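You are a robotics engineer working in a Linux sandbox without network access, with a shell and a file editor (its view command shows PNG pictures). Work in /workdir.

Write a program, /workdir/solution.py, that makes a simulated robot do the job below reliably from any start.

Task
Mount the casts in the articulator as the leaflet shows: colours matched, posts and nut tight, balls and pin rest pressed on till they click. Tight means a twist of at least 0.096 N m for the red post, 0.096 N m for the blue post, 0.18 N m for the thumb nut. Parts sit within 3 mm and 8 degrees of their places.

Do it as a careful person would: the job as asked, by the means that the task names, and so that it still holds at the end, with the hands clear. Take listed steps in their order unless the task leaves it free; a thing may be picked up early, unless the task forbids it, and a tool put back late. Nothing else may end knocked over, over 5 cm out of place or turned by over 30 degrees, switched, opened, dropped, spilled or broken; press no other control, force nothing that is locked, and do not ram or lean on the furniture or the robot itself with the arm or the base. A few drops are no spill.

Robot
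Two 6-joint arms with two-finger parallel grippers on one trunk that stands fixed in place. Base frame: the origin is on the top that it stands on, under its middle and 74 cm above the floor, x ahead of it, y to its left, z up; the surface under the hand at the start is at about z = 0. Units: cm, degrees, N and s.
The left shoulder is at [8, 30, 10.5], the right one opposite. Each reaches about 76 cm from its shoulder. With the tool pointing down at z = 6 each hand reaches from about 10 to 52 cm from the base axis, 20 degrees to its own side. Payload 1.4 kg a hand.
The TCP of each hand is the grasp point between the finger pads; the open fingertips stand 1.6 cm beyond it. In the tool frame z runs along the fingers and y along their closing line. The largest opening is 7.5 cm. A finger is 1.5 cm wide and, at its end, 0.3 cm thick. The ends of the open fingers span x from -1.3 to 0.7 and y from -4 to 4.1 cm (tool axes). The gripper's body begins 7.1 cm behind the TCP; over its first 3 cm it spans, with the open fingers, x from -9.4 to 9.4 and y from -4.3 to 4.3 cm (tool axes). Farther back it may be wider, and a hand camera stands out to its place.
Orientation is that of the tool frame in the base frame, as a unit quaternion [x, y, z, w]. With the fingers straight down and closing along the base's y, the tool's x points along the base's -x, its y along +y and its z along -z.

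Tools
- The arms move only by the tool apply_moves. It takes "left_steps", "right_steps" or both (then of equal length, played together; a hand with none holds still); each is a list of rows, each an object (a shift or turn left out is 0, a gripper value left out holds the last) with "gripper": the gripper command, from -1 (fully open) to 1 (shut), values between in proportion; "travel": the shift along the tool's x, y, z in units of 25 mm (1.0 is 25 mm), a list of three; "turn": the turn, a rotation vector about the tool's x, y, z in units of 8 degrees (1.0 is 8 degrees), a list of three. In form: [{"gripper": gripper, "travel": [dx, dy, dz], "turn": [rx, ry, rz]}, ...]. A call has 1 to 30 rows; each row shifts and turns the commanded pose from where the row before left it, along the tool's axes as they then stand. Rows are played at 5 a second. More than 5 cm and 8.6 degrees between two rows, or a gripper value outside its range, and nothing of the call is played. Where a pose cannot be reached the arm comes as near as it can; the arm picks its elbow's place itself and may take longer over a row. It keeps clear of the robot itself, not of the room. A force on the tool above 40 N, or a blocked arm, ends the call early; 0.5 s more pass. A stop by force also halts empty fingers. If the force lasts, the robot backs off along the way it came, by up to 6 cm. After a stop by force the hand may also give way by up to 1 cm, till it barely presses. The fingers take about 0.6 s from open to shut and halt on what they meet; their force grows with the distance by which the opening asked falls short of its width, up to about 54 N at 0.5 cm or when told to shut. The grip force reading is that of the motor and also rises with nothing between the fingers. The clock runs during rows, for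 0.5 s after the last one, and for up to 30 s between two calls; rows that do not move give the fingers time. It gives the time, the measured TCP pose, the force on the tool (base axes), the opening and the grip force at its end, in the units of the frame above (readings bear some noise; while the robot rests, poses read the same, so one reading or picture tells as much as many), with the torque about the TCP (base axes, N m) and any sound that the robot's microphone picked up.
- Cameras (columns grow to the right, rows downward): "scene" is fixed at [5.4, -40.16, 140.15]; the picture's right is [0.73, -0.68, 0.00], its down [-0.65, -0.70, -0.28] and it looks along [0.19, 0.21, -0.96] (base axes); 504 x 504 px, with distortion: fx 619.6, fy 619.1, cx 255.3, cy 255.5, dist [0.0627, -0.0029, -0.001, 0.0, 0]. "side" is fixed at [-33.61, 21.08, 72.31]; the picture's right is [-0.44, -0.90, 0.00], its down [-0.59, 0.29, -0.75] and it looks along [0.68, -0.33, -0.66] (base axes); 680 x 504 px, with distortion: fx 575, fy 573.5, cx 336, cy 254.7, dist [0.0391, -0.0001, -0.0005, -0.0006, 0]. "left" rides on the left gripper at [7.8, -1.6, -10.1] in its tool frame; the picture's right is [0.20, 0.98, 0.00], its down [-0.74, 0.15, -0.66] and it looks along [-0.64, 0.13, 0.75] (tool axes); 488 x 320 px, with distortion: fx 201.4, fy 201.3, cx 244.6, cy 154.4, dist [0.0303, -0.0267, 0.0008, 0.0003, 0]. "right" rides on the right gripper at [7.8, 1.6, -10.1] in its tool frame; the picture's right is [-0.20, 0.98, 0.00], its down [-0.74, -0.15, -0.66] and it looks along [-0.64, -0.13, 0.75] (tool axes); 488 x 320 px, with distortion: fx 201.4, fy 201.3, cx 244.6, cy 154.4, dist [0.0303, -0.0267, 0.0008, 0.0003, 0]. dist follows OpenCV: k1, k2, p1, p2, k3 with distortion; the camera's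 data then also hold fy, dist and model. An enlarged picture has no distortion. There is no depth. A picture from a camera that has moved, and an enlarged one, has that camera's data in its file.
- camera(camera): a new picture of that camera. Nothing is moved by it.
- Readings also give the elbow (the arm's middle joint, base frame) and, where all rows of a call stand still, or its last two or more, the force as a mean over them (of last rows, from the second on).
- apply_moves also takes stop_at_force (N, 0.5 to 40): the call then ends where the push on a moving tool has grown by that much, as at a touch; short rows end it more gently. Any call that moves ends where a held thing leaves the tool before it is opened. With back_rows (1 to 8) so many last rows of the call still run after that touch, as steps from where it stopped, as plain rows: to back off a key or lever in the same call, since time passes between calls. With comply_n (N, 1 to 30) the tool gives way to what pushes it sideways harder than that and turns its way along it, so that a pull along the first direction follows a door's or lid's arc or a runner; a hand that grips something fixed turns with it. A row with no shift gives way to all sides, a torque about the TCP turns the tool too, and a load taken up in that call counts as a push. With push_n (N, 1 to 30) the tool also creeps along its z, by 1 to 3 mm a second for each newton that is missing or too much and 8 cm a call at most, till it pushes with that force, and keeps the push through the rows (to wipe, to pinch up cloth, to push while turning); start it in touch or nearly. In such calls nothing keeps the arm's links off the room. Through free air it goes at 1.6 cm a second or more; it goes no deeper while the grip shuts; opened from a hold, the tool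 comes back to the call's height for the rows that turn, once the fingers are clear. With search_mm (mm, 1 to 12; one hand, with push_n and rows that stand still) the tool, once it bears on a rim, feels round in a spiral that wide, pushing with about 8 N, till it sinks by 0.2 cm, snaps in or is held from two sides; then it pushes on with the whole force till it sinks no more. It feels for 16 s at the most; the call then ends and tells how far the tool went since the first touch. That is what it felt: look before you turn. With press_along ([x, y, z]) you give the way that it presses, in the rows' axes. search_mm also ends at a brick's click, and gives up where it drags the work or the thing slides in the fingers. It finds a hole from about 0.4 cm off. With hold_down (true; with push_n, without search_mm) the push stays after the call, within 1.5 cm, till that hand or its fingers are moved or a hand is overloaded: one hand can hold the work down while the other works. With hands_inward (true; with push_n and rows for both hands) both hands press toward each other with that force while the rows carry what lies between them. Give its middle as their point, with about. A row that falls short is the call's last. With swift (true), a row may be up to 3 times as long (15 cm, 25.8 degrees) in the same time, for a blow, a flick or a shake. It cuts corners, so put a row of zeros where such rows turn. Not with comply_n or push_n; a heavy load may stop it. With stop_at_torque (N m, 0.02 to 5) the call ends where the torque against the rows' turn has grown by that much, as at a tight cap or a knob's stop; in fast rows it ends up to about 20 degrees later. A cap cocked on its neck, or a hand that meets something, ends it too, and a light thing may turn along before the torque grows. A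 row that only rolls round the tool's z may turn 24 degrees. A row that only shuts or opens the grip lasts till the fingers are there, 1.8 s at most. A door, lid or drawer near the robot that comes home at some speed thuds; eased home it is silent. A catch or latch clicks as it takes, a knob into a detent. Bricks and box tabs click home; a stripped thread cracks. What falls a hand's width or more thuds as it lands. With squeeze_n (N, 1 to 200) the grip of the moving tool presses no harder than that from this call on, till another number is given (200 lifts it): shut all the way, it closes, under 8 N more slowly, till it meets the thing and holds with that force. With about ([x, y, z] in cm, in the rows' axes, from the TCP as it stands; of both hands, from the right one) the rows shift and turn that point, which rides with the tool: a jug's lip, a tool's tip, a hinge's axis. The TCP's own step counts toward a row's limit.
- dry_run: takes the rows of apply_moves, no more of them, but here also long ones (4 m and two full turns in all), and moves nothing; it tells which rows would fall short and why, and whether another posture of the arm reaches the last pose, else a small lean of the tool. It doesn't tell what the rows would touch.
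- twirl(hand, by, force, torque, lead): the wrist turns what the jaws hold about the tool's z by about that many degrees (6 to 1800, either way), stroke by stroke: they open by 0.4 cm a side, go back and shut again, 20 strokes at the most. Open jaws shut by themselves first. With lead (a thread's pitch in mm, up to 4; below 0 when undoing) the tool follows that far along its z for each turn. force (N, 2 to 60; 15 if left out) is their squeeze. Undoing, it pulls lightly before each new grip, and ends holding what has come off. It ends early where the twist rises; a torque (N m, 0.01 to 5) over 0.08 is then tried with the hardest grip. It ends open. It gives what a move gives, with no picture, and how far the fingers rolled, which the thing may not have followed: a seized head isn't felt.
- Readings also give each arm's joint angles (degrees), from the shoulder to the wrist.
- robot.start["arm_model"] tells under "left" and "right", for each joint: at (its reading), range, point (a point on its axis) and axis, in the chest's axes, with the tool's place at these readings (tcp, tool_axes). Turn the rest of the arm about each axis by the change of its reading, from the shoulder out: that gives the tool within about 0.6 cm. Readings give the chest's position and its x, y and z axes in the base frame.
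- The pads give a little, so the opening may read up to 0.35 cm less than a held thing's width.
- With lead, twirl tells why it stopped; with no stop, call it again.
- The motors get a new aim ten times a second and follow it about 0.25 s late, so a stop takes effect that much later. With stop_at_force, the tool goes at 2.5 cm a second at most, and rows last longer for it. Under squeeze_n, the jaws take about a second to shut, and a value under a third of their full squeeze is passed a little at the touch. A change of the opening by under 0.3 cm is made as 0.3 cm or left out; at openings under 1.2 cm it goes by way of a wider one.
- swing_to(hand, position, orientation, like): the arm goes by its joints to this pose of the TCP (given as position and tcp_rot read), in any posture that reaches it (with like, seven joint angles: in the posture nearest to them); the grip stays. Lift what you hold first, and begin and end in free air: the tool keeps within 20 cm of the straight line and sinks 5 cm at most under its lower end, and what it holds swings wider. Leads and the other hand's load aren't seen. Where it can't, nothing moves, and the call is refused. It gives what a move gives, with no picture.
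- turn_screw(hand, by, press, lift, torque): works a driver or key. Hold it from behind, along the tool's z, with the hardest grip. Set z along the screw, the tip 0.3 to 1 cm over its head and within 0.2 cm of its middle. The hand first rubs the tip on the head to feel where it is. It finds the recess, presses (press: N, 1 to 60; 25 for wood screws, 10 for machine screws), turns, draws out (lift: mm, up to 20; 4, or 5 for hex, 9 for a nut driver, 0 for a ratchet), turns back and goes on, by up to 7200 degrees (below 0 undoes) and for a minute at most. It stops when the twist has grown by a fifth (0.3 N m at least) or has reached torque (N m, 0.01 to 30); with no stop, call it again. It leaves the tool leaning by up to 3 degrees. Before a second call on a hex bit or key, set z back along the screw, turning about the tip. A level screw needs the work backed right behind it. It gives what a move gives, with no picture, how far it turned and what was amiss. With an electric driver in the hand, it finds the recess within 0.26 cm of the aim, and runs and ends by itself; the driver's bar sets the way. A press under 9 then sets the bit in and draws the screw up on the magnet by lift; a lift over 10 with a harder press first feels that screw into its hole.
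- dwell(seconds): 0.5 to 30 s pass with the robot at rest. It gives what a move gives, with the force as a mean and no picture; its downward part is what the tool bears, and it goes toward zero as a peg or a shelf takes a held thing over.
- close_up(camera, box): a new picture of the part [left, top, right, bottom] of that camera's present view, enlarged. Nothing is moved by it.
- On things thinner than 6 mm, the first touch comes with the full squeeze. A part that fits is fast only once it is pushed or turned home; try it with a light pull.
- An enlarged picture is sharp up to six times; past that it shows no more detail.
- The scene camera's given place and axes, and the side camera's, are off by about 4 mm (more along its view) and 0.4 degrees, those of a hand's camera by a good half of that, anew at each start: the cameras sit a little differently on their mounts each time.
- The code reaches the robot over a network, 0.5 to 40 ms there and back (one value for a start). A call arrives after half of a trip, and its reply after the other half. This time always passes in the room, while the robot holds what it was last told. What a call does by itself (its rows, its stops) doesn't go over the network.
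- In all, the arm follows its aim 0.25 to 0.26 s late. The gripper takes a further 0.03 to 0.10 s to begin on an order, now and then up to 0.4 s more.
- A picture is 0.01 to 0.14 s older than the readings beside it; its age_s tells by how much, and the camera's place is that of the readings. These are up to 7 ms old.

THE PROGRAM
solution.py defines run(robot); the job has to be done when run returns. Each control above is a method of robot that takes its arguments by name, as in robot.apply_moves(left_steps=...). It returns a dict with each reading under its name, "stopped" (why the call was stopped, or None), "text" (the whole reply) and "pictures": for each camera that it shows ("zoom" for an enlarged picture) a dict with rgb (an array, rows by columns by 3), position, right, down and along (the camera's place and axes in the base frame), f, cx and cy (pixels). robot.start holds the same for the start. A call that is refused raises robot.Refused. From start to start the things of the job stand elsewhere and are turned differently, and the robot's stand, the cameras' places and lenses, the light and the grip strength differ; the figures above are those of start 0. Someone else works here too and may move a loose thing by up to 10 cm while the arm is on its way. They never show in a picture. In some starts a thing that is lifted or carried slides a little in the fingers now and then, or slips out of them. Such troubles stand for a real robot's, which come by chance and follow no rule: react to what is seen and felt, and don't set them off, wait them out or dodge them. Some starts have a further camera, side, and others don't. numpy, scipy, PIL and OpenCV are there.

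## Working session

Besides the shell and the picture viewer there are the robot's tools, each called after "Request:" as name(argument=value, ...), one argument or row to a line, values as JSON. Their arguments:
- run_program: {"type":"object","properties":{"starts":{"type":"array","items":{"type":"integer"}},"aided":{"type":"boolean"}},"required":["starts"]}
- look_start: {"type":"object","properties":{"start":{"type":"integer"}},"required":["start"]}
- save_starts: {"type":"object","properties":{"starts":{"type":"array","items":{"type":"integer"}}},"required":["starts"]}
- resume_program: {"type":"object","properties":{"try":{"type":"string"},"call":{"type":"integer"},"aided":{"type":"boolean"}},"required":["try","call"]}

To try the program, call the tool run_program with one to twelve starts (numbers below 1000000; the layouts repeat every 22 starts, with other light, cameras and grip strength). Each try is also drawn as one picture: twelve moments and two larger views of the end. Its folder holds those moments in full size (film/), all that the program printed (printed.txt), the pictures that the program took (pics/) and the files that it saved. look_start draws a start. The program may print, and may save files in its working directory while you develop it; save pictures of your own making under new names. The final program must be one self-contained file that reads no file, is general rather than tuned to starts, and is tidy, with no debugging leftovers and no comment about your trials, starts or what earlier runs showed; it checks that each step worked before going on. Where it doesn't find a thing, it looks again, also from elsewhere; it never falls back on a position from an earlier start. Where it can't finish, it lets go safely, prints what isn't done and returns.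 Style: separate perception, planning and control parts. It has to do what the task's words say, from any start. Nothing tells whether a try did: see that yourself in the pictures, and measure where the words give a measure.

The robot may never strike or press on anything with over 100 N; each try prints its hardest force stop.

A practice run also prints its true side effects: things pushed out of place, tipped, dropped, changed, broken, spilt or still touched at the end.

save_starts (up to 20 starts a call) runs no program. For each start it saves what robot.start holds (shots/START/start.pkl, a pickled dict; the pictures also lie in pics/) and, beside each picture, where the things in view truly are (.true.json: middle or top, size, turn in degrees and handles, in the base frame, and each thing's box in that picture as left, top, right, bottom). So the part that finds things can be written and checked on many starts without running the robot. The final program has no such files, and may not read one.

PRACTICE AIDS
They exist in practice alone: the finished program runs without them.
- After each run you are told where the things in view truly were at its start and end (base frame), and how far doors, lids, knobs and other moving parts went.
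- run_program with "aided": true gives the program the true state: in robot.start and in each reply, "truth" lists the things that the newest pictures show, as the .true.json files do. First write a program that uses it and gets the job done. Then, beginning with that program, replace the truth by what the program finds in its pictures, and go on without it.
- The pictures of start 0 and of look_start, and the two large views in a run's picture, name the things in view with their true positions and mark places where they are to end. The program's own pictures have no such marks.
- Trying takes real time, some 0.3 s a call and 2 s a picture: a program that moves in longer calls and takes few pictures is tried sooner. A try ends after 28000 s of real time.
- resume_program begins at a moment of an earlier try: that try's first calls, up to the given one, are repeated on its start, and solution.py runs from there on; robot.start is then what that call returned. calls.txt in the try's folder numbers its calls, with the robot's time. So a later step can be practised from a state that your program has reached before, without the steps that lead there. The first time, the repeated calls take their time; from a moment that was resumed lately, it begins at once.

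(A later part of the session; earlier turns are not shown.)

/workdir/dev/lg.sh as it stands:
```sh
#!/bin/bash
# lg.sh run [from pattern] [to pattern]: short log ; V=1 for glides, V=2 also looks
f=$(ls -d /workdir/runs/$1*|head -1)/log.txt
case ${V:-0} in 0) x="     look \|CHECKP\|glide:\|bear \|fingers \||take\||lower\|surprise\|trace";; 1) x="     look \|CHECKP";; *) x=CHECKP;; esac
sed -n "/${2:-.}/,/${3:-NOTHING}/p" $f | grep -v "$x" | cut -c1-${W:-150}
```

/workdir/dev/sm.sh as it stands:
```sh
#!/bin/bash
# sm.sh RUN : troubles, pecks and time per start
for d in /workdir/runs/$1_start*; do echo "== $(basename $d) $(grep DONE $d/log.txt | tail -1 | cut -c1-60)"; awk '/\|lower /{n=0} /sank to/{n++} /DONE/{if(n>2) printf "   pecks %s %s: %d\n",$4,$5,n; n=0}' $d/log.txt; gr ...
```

Request:
run_program(
  starts=[0,1,4,50,51,8,10,11],
  aided=true,
)

```text
start 0: the program ran to its end; ended at 504 s after 296 calls; force stops 0; side effects: none; picture: runs/036_start0/film.png
truly, at the start (base frame, cm): articulator base middle [28.4, -14.0, 1.4], turned 133.0 degrees; cross beam middle [20.0, 4.5, 0.5], turned -37.0 degrees; green mounting plate middle [32.3, -31.3, 0.8], turned 88.0 degrees; lower cast middle [43.5, -34.8, 1.9], turned -36.0 degrees; wax bite middle [54.3, -37.9, 0.5], turned 23.0 degrees; upper cast middle [40.5, -20.6, 2.2], turned -38.0 degrees; orange mounting plate middle [50.8, -27.2, 1.5], turned -53.0 degrees; upper arm middle [25.6, 13.9, 0.8], turned 46.0 degrees; incisal pin middle [14.9, -0.8, 7.0], turned -42.0 degrees; red post middle [7.3, 6.1, 5.2], turned -42.0 degrees; red hinge ball middle [36.5, -2.9, 0.9], turned -45.0 degrees; blue post middle [11.2, 2.6, 5.2], turned -42.0 degrees; blue hinge ball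 middle [12.9, 23.7, 0.9], turned 106.0 degrees; pin rest middle [-3.0, -16.5, 0.6], turned -21.0 degrees; thumb nut middle [65.7, -39.3, 0.8], turned 62.0 degrees; wax box middle [26.2, 43.1, 2.0], turned -50.0 degrees
truly, at the end (base frame, cm): articulator base middle [28.4, -14.1, 1.4], turned 133.0 degrees; cross beam middle [23.6, -18.4, 8.8], turned 133.0 degrees; green mounting plate middle [32.3, -31.3, 0.8], turned 88.0 degrees; lower cast middle [43.5, -34.8, 1.9], turned -36.0 degrees; wax bite middle [54.3, -37.9, 0.5], turned 23.0 degrees; upper cast middle [40.5, -20.6, 2.2], turned -38.0 degrees; orange mounting plate middle [50.8, -27.2, 1.5], turned -53.0 degrees; upper arm middle [25.6, 13.9, 0.8], turned 46.0 degrees; incisal pin middle [14.9, -0.8, 7.0], turned -42.0 degrees; red post middle [27.4, -22.5, 5.9], turned -13.0 degrees; red hinge ball middle [36.5, -2.9, 0.9], turned -45.0 degrees; blue post middle [19.9, -14.4, 5.9], turned -71.0 degrees; blue hinge ball middle [12.9, 23.7, 0.9], turned 106.0 degrees; pin rest middle [-3.0, -16.5, 0.6], turned -21.0 degrees; thumb nut middle [65.7, -39.3, 0.8], turned 62.0 degrees; wax box middle [26.2, 43.1, 2.0], turned -50.0 degrees
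Stopped: no hand can bring the blue ball to its place. Not done: blue ball, red ball, green plate, pin rest, lower cast, wax bite, upper cast, orange plate, upper arm, incisal pin, thumb nut.

start 1: the program ran to its end; ended at 1308 s after 973 calls; force stops 0; side effects: none; picture: runs/036_start1/film.png
truly, at the start (base frame, cm): articulator base middle [32.7, -0.8, 1.4], turned 96.0 degrees; cross beam middle [28.2, 21.1, 0.5], turned -78.0 degrees; green mounting plate middle [17.2, -18.0, 0.8], turned -128.0 degrees; lower cast middle [38.6, -48.4, 1.9], turned 138.0 degrees; wax bite middle [50.6, -42.9, 0.5], turned 151.0 degrees; upper cast middle [44.1, -28.0, 2.2], turned -92.0 degrees; orange mounting plate middle [33.4, -38.1, 1.5], turned -140.0 degrees; upper arm middle [46.5, 21.9, 0.8], turned -41.0 degrees; incisal pin middle [15.8, 11.7, 7.0], turned -108.0 degrees; red post middle [19.1, 21.5, 5.2], turned -108.0 degrees; red hinge ball middle [36.5, -22.6, 0.9], turned -3.0 degrees; blue post middle [17.4, 16.5, 5.2], turned -108.0 degrees; blue hinge ball middle [22.1, 42.6, 0.9], turned 128.0 degrees; pin rest middle [45.5, 7.5, 0.6], turned -103.0 degrees; thumb nut middle [41.1, -20.3, 0.8], turned -77.0 degrees; leaflet middle [58.4, -11.0, 13.3], turned -90.0 degrees
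truly, at the end (base frame, cm): articulator base middle [32.6, -0.9, 1.4], turned 96.0 degrees; cross beam middle [26.2, -1.5, 8.8], turned -84.0 degrees; green mounting plate middle [32.0, -1.0, 2.3], turned 94.0 degrees; lower cast middle [32.0, -1.0, 4.4], turned 94.0 degrees; wax bite middle [31.5, -1.0, 6.3], turned 96.0 degrees; upper cast middle [31.9, -0.9, 8.6], turned 97.0 degrees; orange mounting plate middle [31.9, -0.9, 11.7], turned 98.0 degrees; upper arm middle [32.3, -0.9, 11.6], turned 96.0 degrees; incisal pin middle [38.7, -0.3, 8.5], turned -94.0 degrees; red post middle [26.8, -7.0, 5.9], turned 118.0 degrees; red hinge ball middle [26.8, -7.0, 10.6], turned -75.0 degrees; blue post middle [25.7, 3.9, 5.9], turned 177.0 degrees; blue hinge ball middle [25.7, 3.9, 10.6], turned 90.0 degrees; pin rest middle [38.8, -0.3, 2.1], turned 92.0 degrees; thumb nut middle [31.9, -0.9, 12.8], turned -107.0 degrees; parts board middle [17.4, 16.5, 2.1], turned -108.0 degrees

start 4: the program ran to its end; ended at 1285 s after 973 calls; force stops 0; side effects: none; picture: runs/036_start4/film.png
truly, at the start (base frame, cm): articulator base middle [26.9, 25.1, 1.4], turned 176.0 degrees; cross beam middle [52.4, 31.1, 0.5], turned -120.0 degrees; green mounting plate middle [18.0, 10.0, 0.8], turned 153.0 degrees; lower cast middle [5.8, 11.2, 1.9], turned -161.0 degrees; wax bite middle [3.0, -10.0, 0.5], turned -120.0 degrees; upper cast middle [17.1, -4.3, 2.2], turned 130.0 degrees; orange mounting plate middle [34.4, 8.4, 1.5], turned 125.0 degrees; upper arm middle [61.5, 22.7, 0.8], turned 135.0 degrees; incisal pin middle [42.7, 38.3, 7.0], turned -146.0 degrees; red post middle [51.2, 44.0, 5.2], turned -146.0 degrees; red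 hinge ball middle [27.7, -1.9, 0.9], turned -95.0 degrees; blue post middle [46.9, 41.1, 5.2], turned -146.0 degrees; blue hinge ball middle [66.2, 48.3, 0.9], turned 67.0 degrees; pin rest middle [43.4, 49.9, 0.6], turned -141.0 degrees; thumb nut middle [24.0, -10.5, 0.8], turned 17.0 degrees; putty base tub middle [21.9, -37.5, 3.8], turned -125.0 degrees
truly, at the end (base frame, cm): articulator base middle [26.8, 25.1, 1.4], turned 176.0 degrees; cross beam middle [26.4, 18.7, 8.8], turned 176.0 degrees; green mounting plate middle [26.8, 24.4, 2.3], turned 176.0 degrees; lower cast middle [26.7, 24.4, 4.4], turned 176.0 degrees; wax bite middle [26.6, 23.9, 6.3], turned 177.0 degrees; upper cast middle [26.6, 24.4, 8.6], turned 179.0 degrees; orange mounting plate middle [26.6, 24.4, 11.7], turned 179.0 degrees; upper arm middle [26.6, 24.8, 11.6], turned 177.0 degrees; incisal pin middle [27.0, 31.2, 8.5], turned -176.0 degrees; red post middle [31.9, 18.3, 5.9], turned 169.0 degrees; red hinge ball middle [31.9, 18.3, 10.6], turned -133.0 degrees; blue post middle [20.9, 19.0, 5.9], turned 49.0 degrees; blue hinge ball middle [20.9, 19.0, 10.6], turned 165.0 degrees; pin rest middle [27.2, 31.2, 2.1], turned 84.0 degrees; thumb nut middle [26.6, 24.4, 12.8], turned 27.0 degrees; putty base tub middle [21.9, -37.5, 3.8], turned -125.0 degrees
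Stopped: a part slipped out of the left hand. Not done: thumb nut.

start 50: the program ran to its end; ended at 1126 s after 843 calls; force stops 0; side effects: none; picture: runs/036_start50/film.png
truly, at the start (base frame, cm): articulator base middle [34.2, 21.6, 1.4], turned -139.0 degrees; cross beam middle [47.7, 32.8, 0.5], turned -128.0 degrees; green mounting plate middle [23.6, 34.1, 0.8], turned 101.0 degrees; lower cast middle [15.2, 15.4, 1.9], turned -138.0 degrees; wax bite middle [12.0, -13.6, 0.5], turned -119.0 degrees; upper cast middle [24.0, 12.3, 2.2], turned 69.0 degrees; orange mounting plate middle [23.7, -8.2, 1.5], turned 23.0 degrees; upper arm middle [61.2, 46.0, 0.8], turned -60.0 degrees; incisal pin middle [39.9, 34.3, 7.0], turned -135.0 degrees; red post middle [47.2, 41.5, 5.2], turned -135.0 degrees; red hinge ball middle [37.7, 7.1, 0.9], turned -96.0 degrees; blue post middle [43.5, 37.8, 5.2], turned -135.0 degrees; blue hinge ball middle [47.7, 18.0, 0.9], turned 66.0 degrees; pin rest middle [28.9, 45.7, 0.6], turned -169.0 degrees; thumb nut middle [12.2, -2.7, 0.8], turned -90.0 degrees; putty base tub middle [21.9, -37.5, 3.8], turned -125.0 degrees
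truly, at the end (base frame, cm): articulator base middle [34.1, 21.6, 1.4], turned -140.0 degrees; cross beam middle [38.3, 16.6, 8.8], turned -139.0 degrees; green mounting plate middle [34.6, 21.1, 2.3], turned -140.0 degrees; lower cast middle [34.6, 21.1, 4.4], turned -140.0 degrees; wax bite middle [34.9, 20.8, 6.3], turned -138.0 degrees; upper cast middle [34.6, 21.1, 8.6], turned -136.0 degrees; orange mounting plate middle [34.6, 21.1, 11.7], turned -136.0 degrees; upper arm middle [34.3, 21.4, 11.6], turned -140.0 degrees; incisal pin middle [30.2, 26.3, 8.5], turned -134.0 degrees; red post middle [42.5, 20.2, 5.9], turned -166.0 degrees; red hinge ball middle [42.5, 20.2, 10.6], turned -106.0 degrees; blue post middle [34.1, 13.1, 5.9], turned 75.0 degrees; blue hinge ball middle [34.1, 13.1, 10.6], turned -151.0 degrees; pin rest middle [30.2, 26.3, 2.1], turned -139.0 degrees; thumb nut middle [34.6, 21.1, 12.8], turned -85.0 degrees; putty base tub middle [21.9, -37.5, 3.8], turned -125.0 degrees

start 51: the program ran to its end; ended at 940 s after 714 calls; force stops 0; side effects: none; picture: runs/036_start51/film.png
truly, at the start (base frame, cm): articulator base middle [31.0, -11.0, 1.4], turned 39.0 degrees; cross beam middle [18.4, 6.2, 0.5], turned -32.0 degrees; green mounting plate middle [25.5, -32.3, 0.8], turned 122.0 degrees; lower cast middle [47.1, -35.7, 1.9], turned -58.0 degrees; wax bite middle [64.7, -36.6, 0.5], turned -109.0 degrees; upper cast middle [46.9, -14.7, 2.2], turned -121.0 degrees; orange mounting plate middle [40.7, -22.2, 1.5], turned -95.0 degrees; upper arm middle [26.8, 13.5, 0.8], turned 45.0 degrees; incisal pin middle [13.9, 0.7, 7.0], turned -44.0 degrees; red post middle [6.6, 7.8, 5.2],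 turned -44.0 degrees; red hinge ball middle [53.4, -18.4, 0.9], turned -156.0 degrees; blue post middle [10.3, 4.2, 5.2], turned -44.0 degrees; blue hinge ball middle [35.0, 4.5, 0.9], turned -11.0 degrees; pin rest middle [19.7, 26.6, 0.6], turned 57.0 degrees; thumb nut middle [60.4, -21.8, 0.8], turned 27.0 degrees; wax box middle [26.2, 43.1, 2.0], turned -50.0 degrees
truly, at the end (base frame, cm): articulator base middle [30.9, -11.0, 1.4], turned 40.0 degrees; cross beam middle [26.8, -6.1, 8.8], turned -141.0 degrees; green mounting plate middle [30.5, -10.5, 2.3], turned 39.0 degrees; lower cast middle [30.5, -10.5, 4.4], turned 38.0 degrees; wax bite middle [74.1, -37.2, 0.5], turned -144.0 degrees; upper cast middle [46.9, -14.7, 2.2], turned -121.0 degrees; orange mounting plate middle [40.7, -22.2, 1.5], turned -95.0 degrees; upper arm middle [26.8, 13.5, 0.8], turned 45.0 degrees; incisal pin middle [13.9, 0.6, 7.0], turned -44.0 degrees; red post middle [22.6, -9.6, 5.9], turned -58.0 degrees; red hinge ball middle [22.6, -9.6, 10.6], turned -163.0 degrees; blue post middle [31.1, -2.6, 5.9], turned 31.0 degrees; blue hinge ball middle [31.1, -2.6, 10.6], turned 63.0 degrees; pin rest middle [34.8, -15.8, 2.1], turned 102.0 degrees; thumb nut middle [60.4, -21.8, 0.8], turned 27.0 degrees; wax box middle [26.2, 43.1, 2.0], turned -50.0 degrees
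Stopped: no hand can bring the wax bite to its place. Not done: wax bite, upper cast, orange plate, upper arm, incisal pin, thumb nut.

start 8: the program ran to its end; ended at 1248 s after 951 calls; force stops 0; side effects: none; picture: runs/036_start8/film.png
truly, at the start (base frame, cm): articulator base middle [34.6, 8.6, 1.4], turned 111.0 degrees; cross beam middle [47.2, 25.7, 0.5], turned -136.0 degrees; green mounting plate middle [24.9, 32.0, 0.8], turned 95.0 degrees; lower cast middle [12.5, 14.1, 1.9], turned 1.0 degrees; wax bite middle [9.9, -14.6, 0.5], turned 59.0 degrees; upper cast middle [18.5, -3.7, 2.2], turned -142.0 degrees; orange mounting plate middle [21.9, -12.0, 1.5], turned -29.0 degrees; upper arm middle [57.9, 19.1, 0.8], turned -44.0 degrees; incisal pin middle [41.3, 29.5, 7.0], turned -132.0 degrees; red post middle [48.3, 37.0, 5.2], turned -132.0 degrees; red hinge ball middle [11.8, 1.2, 0.9], turned -7.0 degrees; blue post middle [44.7, 33.2, 5.2], turned -132.0 degrees; blue hinge ball middle [42.1, 48.5, 0.9], turned -123.0 degrees; pin rest middle [66.9, 34.3, 0.6], turned -71.0 degrees; thumb nut middle [26.8, -29.3, 0.8], turned 141.0 degrees; parts board middle [44.7, 33.2, 2.1], turned -132.0 degrees
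truly, at the end (base frame, cm): articulator base middle [34.6, 8.6, 1.4], turned 111.0 degrees; cross beam middle [28.6, 6.3, 8.8], turned 111.0 degrees; green mounting plate middle [34.0, 8.4, 2.3], turned 110.0 degrees; lower cast middle [34.0, 8.4, 4.4], turned 108.0 degrees; wax bite middle [33.5, 8.3, 6.3], turned 109.0 degrees; upper cast middle [33.9, 8.5, 8.6], turned 111.0 degrees; orange mounting plate middle [33.9, 8.5, 11.7], turned 112.0 degrees; upper arm middle [34.3, 8.6, 11.6], turned 111.0 degrees; incisal pin middle [40.3, 10.8, 8.5], turned -178.0 degrees; red post middle [30.5, 1.2, 5.9], turned 167.0 degrees; red hinge ball middle [30.5, 1.2, 10.6], turned -76.0 degrees; blue post middle [26.6, 11.4, 5.9], turned 47.0 degrees; blue hinge ball middle [26.6, 11.4, 10.6], turned 78.0 degrees; pin rest middle [40.3, 10.8, 2.1], turned -116.0 degrees; thumb nut middle [33.9, 8.5, 12.8], turned 176.0 degrees; putty base tub middle [21.9, -44.5, 3.8], turned -125.0 degrees

start 10: the program ran to its end; ended at 1221 s after 934 calls; force stops 0; side effects: none; picture: runs/036_start10/film.png
truly, at the start (base frame, cm): articulator base middle [36.3, 11.1, 1.4], turned 145.0 degrees; cross beam middle [48.1, 24.7, 0.5], turned -131.0 degrees; green mounting plate middle [19.5, 24.1, 0.8], turned 29.0 degrees; lower cast middle [17.2, -5.3, 1.9], turned -121.0 degrees; wax bite middle [7.9, -15.4, 0.5], turned -105.0 degrees; upper cast middle [25.4, 0.1, 2.2], turned 33.0 degrees; orange mounting plate middle [11.1, 9.3, 1.5], turned 149.0 degrees; upper arm middle [62.1, 20.0, 0.8], turned -103.0 degrees; incisal pin middle [40.6, 29.1, 7.0], turned -136.0 degrees; red post middle [48.1, 36.2, 5.2], turned -136.0 degrees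; red hinge ball middle [41.5, -2.0, 0.9], turned 37.0 degrees; blue post middle [44.3, 32.6, 5.2], turned -136.0 degrees; blue hinge ball middle [56.9, 34.5, 0.9], turned 167.0 degrees; pin rest middle [20.3, 32.4, 0.6], turned -135.0 degrees; thumb nut middle [18.1, 14.2, 0.8], turned 29.0 degrees; parts board middle [44.3, 32.6, 2.1], turned -136.0 degrees
truly, at the end (base frame, cm): articulator base middle [36.3, 11.1, 1.4], turned 144.0 degrees; cross beam middle [32.5, 5.8, 8.8], turned 145.0 degrees; green mounting plate middle [35.9, 10.5, 2.3], turned 144.0 degrees; lower cast middle [35.9, 10.5, 4.4], turned 143.0 degrees; wax bite middle [35.6, 10.2, 6.3], turned 143.0 degrees; upper cast middle [35.8, 10.6, 8.6], turned 146.0 degrees; orange mounting plate middle [35.9, 10.6, 11.7], turned 146.0 degrees; upper arm middle [36.1, 10.9, 11.6], turned 145.0 degrees; incisal pin middle [39.8, 16.1, 8.5], turned -173.0 degrees; red post middle [37.0, 2.6, 5.9], turned 179.0 degrees; red hinge ball middle [37.0, 2.6, 10.6], turned 107.0 degrees; blue post middle [28.1, 9.0, 5.9], turned 179.0 degrees; blue hinge ball middle [28.1, 9.0, 10.6], turned -164.0 degrees; pin rest middle [39.9, 16.1, 2.1], turned -180.0 degrees; thumb nut middle [35.9, 10.6, 12.8], turned -124.0 degrees; putty base tub middle [21.9, -44.5, 3.8], turned -125.0 degrees

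start 11: the program ran to its end; ended at 893 s after 717 calls; force stops 0; side effects: none; picture: runs/036_start11/film.png
truly, at the start (base frame, cm): articulator base middle [35.7, 14.1, 1.4], turned 76.0 degrees; cross beam middle [48.6, 31.0, 0.5], turned -123.0 degrees; green mounting plate middle [19.3, 21.0, 0.8], turned 49.0 degrees; lower cast middle [15.7, -13.5, 1.9], turned -128.0 degrees; wax bite middle [26.6, -8.5, 0.5], turned 39.0 degrees; upper cast middle [13.4, -1.9, 2.2], turned 45.0 degrees; orange mounting plate middle [14.7, 9.6, 1.5], turned 119.0 degrees; upper arm middle [55.9, 22.7, 0.8], turned -45.0 degrees; incisal pin middle [36.9, 37.5, 7.0], turned -144.0 degrees; red post middle [45.2, 43.5, 5.2], turned -144.0 degrees; red hinge ball middle [32.2, -25.0, 0.9], turned 155.0 degrees; blue post middle [41.0, 40.4, 5.2], turned -144.0 degrees; blue hinge ball middle [57.0, 47.3, 0.9], turned -122.0 degrees; pin rest middle [34.3, 54.0, 0.6], turned -141.0 degrees; thumb nut middle [11.8, -21.8, 0.8], turned -19.0 degrees; parts board middle [41.0, 40.4, 2.1], turned -144.0 degrees
truly, at the end (base frame, cm): articulator base middle [35.7, 14.1, 1.4], turned 76.0 degrees; cross beam middle [29.4, 15.7, 8.8], turned -104.0 degrees; green mounting plate middle [35.1, 14.3, 2.3], turned 75.0 degrees; lower cast middle [35.1, 14.3, 4.4], turned 75.0 degrees; wax bite middle [34.7, 14.3, 6.3], turned 76.0 degrees; upper cast middle [35.2, 14.2, 8.6], turned 76.0 degrees; orange mounting plate middle [35.1, 14.2, 11.6], turned 76.0 degrees; upper arm middle [35.5, 14.2, 11.7], turned 75.0 degrees; incisal pin middle [41.7, 12.5, 8.5], turned 156.0 degrees; red post middle [28.1, 10.4, 5.9], turned 7.0 degrees; red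 hinge ball middle [28.1, 10.4, 10.6], turned -59.0 degrees; blue post middle [30.8, 21.1, 5.9], turned 66.0 degrees; blue hinge ball middle [30.8, 21.1, 10.6], turned 108.0 degrees; pin rest middle [41.7, 12.6, 2.1], turned 159.0 degrees; thumb nut middle [11.8, -21.8, 0.8], turned -19.0 degrees; putty base tub middle [21.9, -37.5, 3.8], turned -125.0 degrees
Stopped: no hand can bring the thumb nut to its place. Not done: thumb nut.
```

```bash
cd /workdir; dev/sm.sh 036; grep Mem /tmp/mem.txt | awk '{print $3}' | sort -n | tail -1; sed -n 100,106p /tmp/mem.txt
```

```text
== 036_start0 [267 464s] DONE beam cpu 85 20:08
[268 464s] |||TROUBLE in next_leg : no hand can bring the blue ball to its place @ ['next_leg']
[272 470s] |||TROUBLE in next_leg : no hand can bring the blue ball to its place @ ['next_leg']
[276 476s] |||TROUBLE in next_leg : no hand can bring the blue ball to its place @ ['next_leg']
[280 481s] |||TROUBLE in next_leg : no hand can bring the blue ball to its place @ ['next_leg']
[284 486s] |||TROUBLE in next_leg : no hand can bring the blue ball to its place @ ['next_leg']
[288 492s] |||TROUBLE in next_leg : no hand can bring the blue ball to its place @ ['next_leg']
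[292 497s] |||TROUBLE in next_leg : no hand can bring the blue ball to its place @ ['next_leg']
== 036_start1 [972 1303s] DONE thumb nut cpu 278 20:37
   pecks blue ball: 4
   pecks pin rest: 3
   pecks lower cast: 6
== 036_start10 [933 1218s] DONE thumb nut cpu 155 20:34
   pecks red ball: 6
[430 582s] |||||TROUBLE in glide : the left arm touched something @ ['glide', 'command', 'call']
== 036_start11 [672 830s] DONE incisal pin cpu 132 20:20
[677 840s] ||||TROUBLE in reach_for : the right arm fell short by 0.7 cm and 4.0 degrees @ ['reach_for', 'go_over', 'go', 'travel', 'command', 'call']
[685 850s] ||||TROUBLE in reach_for : the right arm fell short by 0.6 cm and 4.0 degrees @ ['reach_for', 'go_over', 'go', 'travel', 'command', 'call']
[693 860s] ||||TROUBLE in reach_for : the right arm fell short by 0.6 cm and 4.0 degrees @ ['reach_for', 'go_over', 'go', 'travel', 'command', 'call']
[701 871s] ||||TROUBLE in reach_for : the right arm fell short by 0.4 cm and 2.0 degrees @ ['reach_for', 'go_over', 'go', 'travel', 'command', 'call']
[705 874s] |||TROUBLE in next_leg : no hand can bring the thumb nut to its place @ ['next_leg']
[709 880s] |||TROUBLE in next_leg : no hand can bring the thumb nut to its place @ ['next_leg']
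[713 886s] |||TROUBLE in next_leg : no hand can bring the thumb nut to its place @ ['next_leg']
[715 890s] |||TROUBLE in glide : the right arm does not reach there @ ['glide', '_postures']
== 036_start4 [748 910s] DONE incisal pin cpu 146 20:22
   pecks blue ball: 4
[29 49s] |||TROUBLE in calibrate : the base is not where it was @ ['calibrate']
[241 417s] ||||TROUBLE in lower : a part slipped out of the left hand @ ['lower', 'go_over', 'go', 'travel', 'command', 'call']
[865 1148s] ||||TROUBLE in stroke : a part slipped out of the left hand @ ['stroke', 'turn', 'trace', 'command', 'call']
[882 1172s] ||||TROUBLE in stroke : a part slipped out of the left hand @ ['stroke', 'turn', 'trace', 'command', 'call']
[902 1196s] ||||TROUBLE in stroke : a part slipped out of the left hand @ ['stroke', 'turn', 'trace', 'command', 'call']
[918 1214s] ||||TROUBLE in stroke : a part slipped out of the left hand @ ['stroke', 'turn', 'trace', 'command', 'call']
[934 1234s] ||||TROUBLE in stroke : a part slipped out of the left hand @ ['stroke', 'turn', 'trace', 'command', 'call']
[951 1256s] ||||TROUBLE in stroke : a part slipped out of the left hand @ ['stroke', 'turn', 'trace', 'command', 'call']
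== 036_start50 [842 1124s] DONE thumb nut cpu 179 20:32
[25 44s] |||TROUBLE in calibrate : the base is not where it was @ ['calibrate']
[237 410s] |||||TROUBLE in sight : the beam lies otherwise than was thought @ ['sight']
[277 445s] |||||TROUBLE in sight : the blue ball is not where it was @ ['sight']
== 036_start51 [589 768s] DONE lower cast cpu 128 20:18
[437 625s] ||||TROUBLE in glide : a part slipped out of the right hand @ ['glide', 'command', 'call']
[605 788s] |||TROUBLE in take : the fingers missed the wax bite @ ['take']
[618 798s] |||||TROUBLE in sight : the wax bite is not where it was @ ['sight']
[643 843s] |||TROUBLE in take : the fingers missed the wax bite @ ['take']
[656 852s] |||||TROUBLE in sight : the wax bite is not where it was @ ['sight']
[700 913s] |||||TROUBLE in sight : the wax bite is not where it was @ ['sight']
[706 921s] |||TROUBLE in next_leg : no hand can bring the wax bite to its place @ ['next_leg']
[710 931s] |||TROUBLE in next_leg : no hand can bring the wax bite to its place @ ['next_leg']
== 036_start8 [950 1245s] DONE thumb nut cpu 190 20:35
   pecks blue ball: 5
[223 398s] |||||TROUBLE in sight : the beam is not where it was @ ['sight']
[539 694s] ||||TROUBLE in glide : a part slipped out of the right hand @ ['glide', 'command', 'call']
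1349
20:11
Mem:            3984        1182        1876          13        1178        2802
  RSS %CPU CMD
```

```bash
cd /workdir; dev/lg.sh 036_start4 "PLACED nut"
```

```text
[778 944s] PLACED nut
[778 944s]    sweep [left, grip(tilt 0), 3.46]
[778 944s] ||run
[787 955s]   truth thumb nut [26.8, 24.4, 13.4] yaw 107.0 tilt 0 [12.6, 14.2] belief [27.27 24.89 13.44] yaw 121.6 tilt 1.1
[792 968s]    stroke 188 sq 20 push 0 Tz 0.020 togo 5.48 [12.6, 14.2] -5
[797 983s]    stroke 188 sq 20 push 0 Tz 0.040 togo 4.95 [12.5, 14.1] -6
[803 998s]    stroke 188 sq 20 push 0 Tz 0.040 togo 4.43 [12.5, 14.1] -7
[808 1011s]    stroke 188 sq 20 push 0 Tz 0.080 togo 3.91 [12.4, 14.0] -7
[813 1025s]    stroke 188 sq 20 push 0 Tz 0.100 togo 3.39 [12.4, 14.0] -8
[818 1039s]    stroke 188 sq 20 push 0 Tz 0.060 togo 2.86 [12.3, 13.9] -8
[824 1054s]    stroke 188 sq 20 push 0 Tz 0.100 togo 2.34 [12.3, 13.9] -9
[830 1069s]    stroke 188 sq 20 push 0 Tz 0.100 togo 1.82 [12.2, 13.8] -9
[836 1084s]    stroke 188 sq 20 push 0 Tz 0.090 togo 1.30 [12.2, 13.8] -9
[842 1098s]    stroke 188 sq 20 push 0 Tz 0.060 togo 0.77 [12.1, 13.7] -9
[848 1113s]    stroke 188 sq 20 push 0 Tz 0.000 togo 0.25 [12.1, 13.7] -9
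[849 1113s]    stack yaw -9.0 true -9
[856 1124s]    stroke -99 sq 200 push -2.0 Tz -0.080 togo 0.53 [12.1, 13.7] 4
[857 1124s]    stack yaw 2.3 true 4
[863 1142s]    stroke 198 sq 200 push 14.0 Tz 0.180 togo -0.02 [12.0, 13.7] 1
[865 1148s]     > apply_moves {'stopped': 'stopped in row 23 (left hand): the held thing left the tool; the commanded pose is now the measured one', '
[865 1148s] |recover thumb nut a part slipped out of the left hand
[866 1149s]    astray 0.07 0.06 0.0
[869 1151s]    sweep [left, grip(tilt 0), 3.46]
[869 1151s] ||run
[879 1164s]   truth thumb nut [26.7, 24.5, 12.8] yaw 30.0 tilt 0 [12.0, 13.6] belief [27.22 24.99 12.81] yaw 122.5 tilt 0.1
[880 1164s]    stack yaw 2.5 true 3
[882 1172s]     > apply_moves {'stopped': 'stopped in row 17 (left hand): the held thing left the tool; the commanded pose is now the measured one', '
[882 1172s] |recover thumb nut a part slipped out of the left hand
[883 1173s]    astray 0.02 -0.01 0.1
[886 1175s]    sweep [left, grip(tilt 0), 3.46]
[886 1175s] ||run
[899 1188s]   truth thumb nut [26.6, 24.4, 12.8] yaw 30.0 tilt 0 [12.0, 13.7] belief [27.14 24.96 12.77] yaw 122.4 tilt 1.5
[900 1188s]    stack yaw 3.3 true 4
[902 1196s]     > apply_moves {'stopped': 'stopped in row 14 (left hand): the held thing left the tool; the commanded pose is now the measured one', '
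[902 1196s] |recover thumb nut a part slipped out of the left hand
[903 1197s]    astray 0.02 -0.05 1.4
[906 1199s]    sweep [left, grip(tilt 0), 3.46]
[906 1199s] ||run
[915 1209s]   truth thumb nut [26.6, 24.4, 12.8] yaw 30.0 tilt 0 [12.0, 13.6] belief [27.12 24.94 12.74] yaw 122.8 tilt 1.9
[916 1209s]    stack yaw 3.8 true 4
[918 1214s]     > apply_moves {'stopped': 'stopped in row 12 (left hand): the held thing left the tool; the commanded pose is now the measured one', '
[918 1214s] |recover thumb nut a part slipped out of the left hand
[919 1215s]    astray 0.03 -0.08 1.8
[922 1217s]    sweep [left, grip(tilt 0), 3.46]
[922 1217s] ||run
[931 1227s]   truth thumb nut [26.6, 24.4, 12.8] yaw 29.0 tilt 0 [12.0, 13.7] belief [27.11 24.94 12.72] yaw 123.0 tilt 2.1
[932 1227s]    stack yaw 3.8 true 3
[934 1234s]     > apply_moves {'stopped': 'stopped in row 21 (left hand): the held thing left the tool; the commanded pose is now the measured one', '
[934 1234s] |recover thumb nut a part slipped out of the left hand
[935 1235s]    astray 0.03 -0.10 2.1
[938 1237s]    sweep [left, grip(tilt 0), 3.46]
[938 1237s] ||run
[948 1249s]   truth thumb nut [26.6, 24.5, 12.8] yaw 28.0 tilt 0 [12.0, 13.6] belief [27.12 24.97 12.71] yaw 122.9 tilt 1.8
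[949 1249s]    stack yaw 2.7 true 3
[951 1256s]     > apply_moves {'stopped': 'stopped in row 22 (left hand): the held thing left the tool; the commanded pose is now the measured one', '
[951 1256s] |recover thumb nut a part slipped out of the left hand
[952 1258s]    astray 0.04 -0.11 1.7
[955 1260s]    sweep [left, grip(tilt 0), 3.46]
[955 1260s] ||run
[965 1272s]   truth thumb nut [26.6, 24.5, 12.8] yaw 27.0 tilt 0 [12.0, 13.6] belief [27.13 24.98 12.71] yaw 122.9 tilt 1.9
[966 1272s]    stack yaw 3.2 true 3
[968 1280s]     > apply_moves {'stopped': 'stopped in row 11 (left hand): the held thing left the tool; the commanded pose is now the measured one', '
[968 1280s] |recover thumb nut 
[969 1280s]    astray 0.05 -0.11 1.9
[973 1285s] END
```

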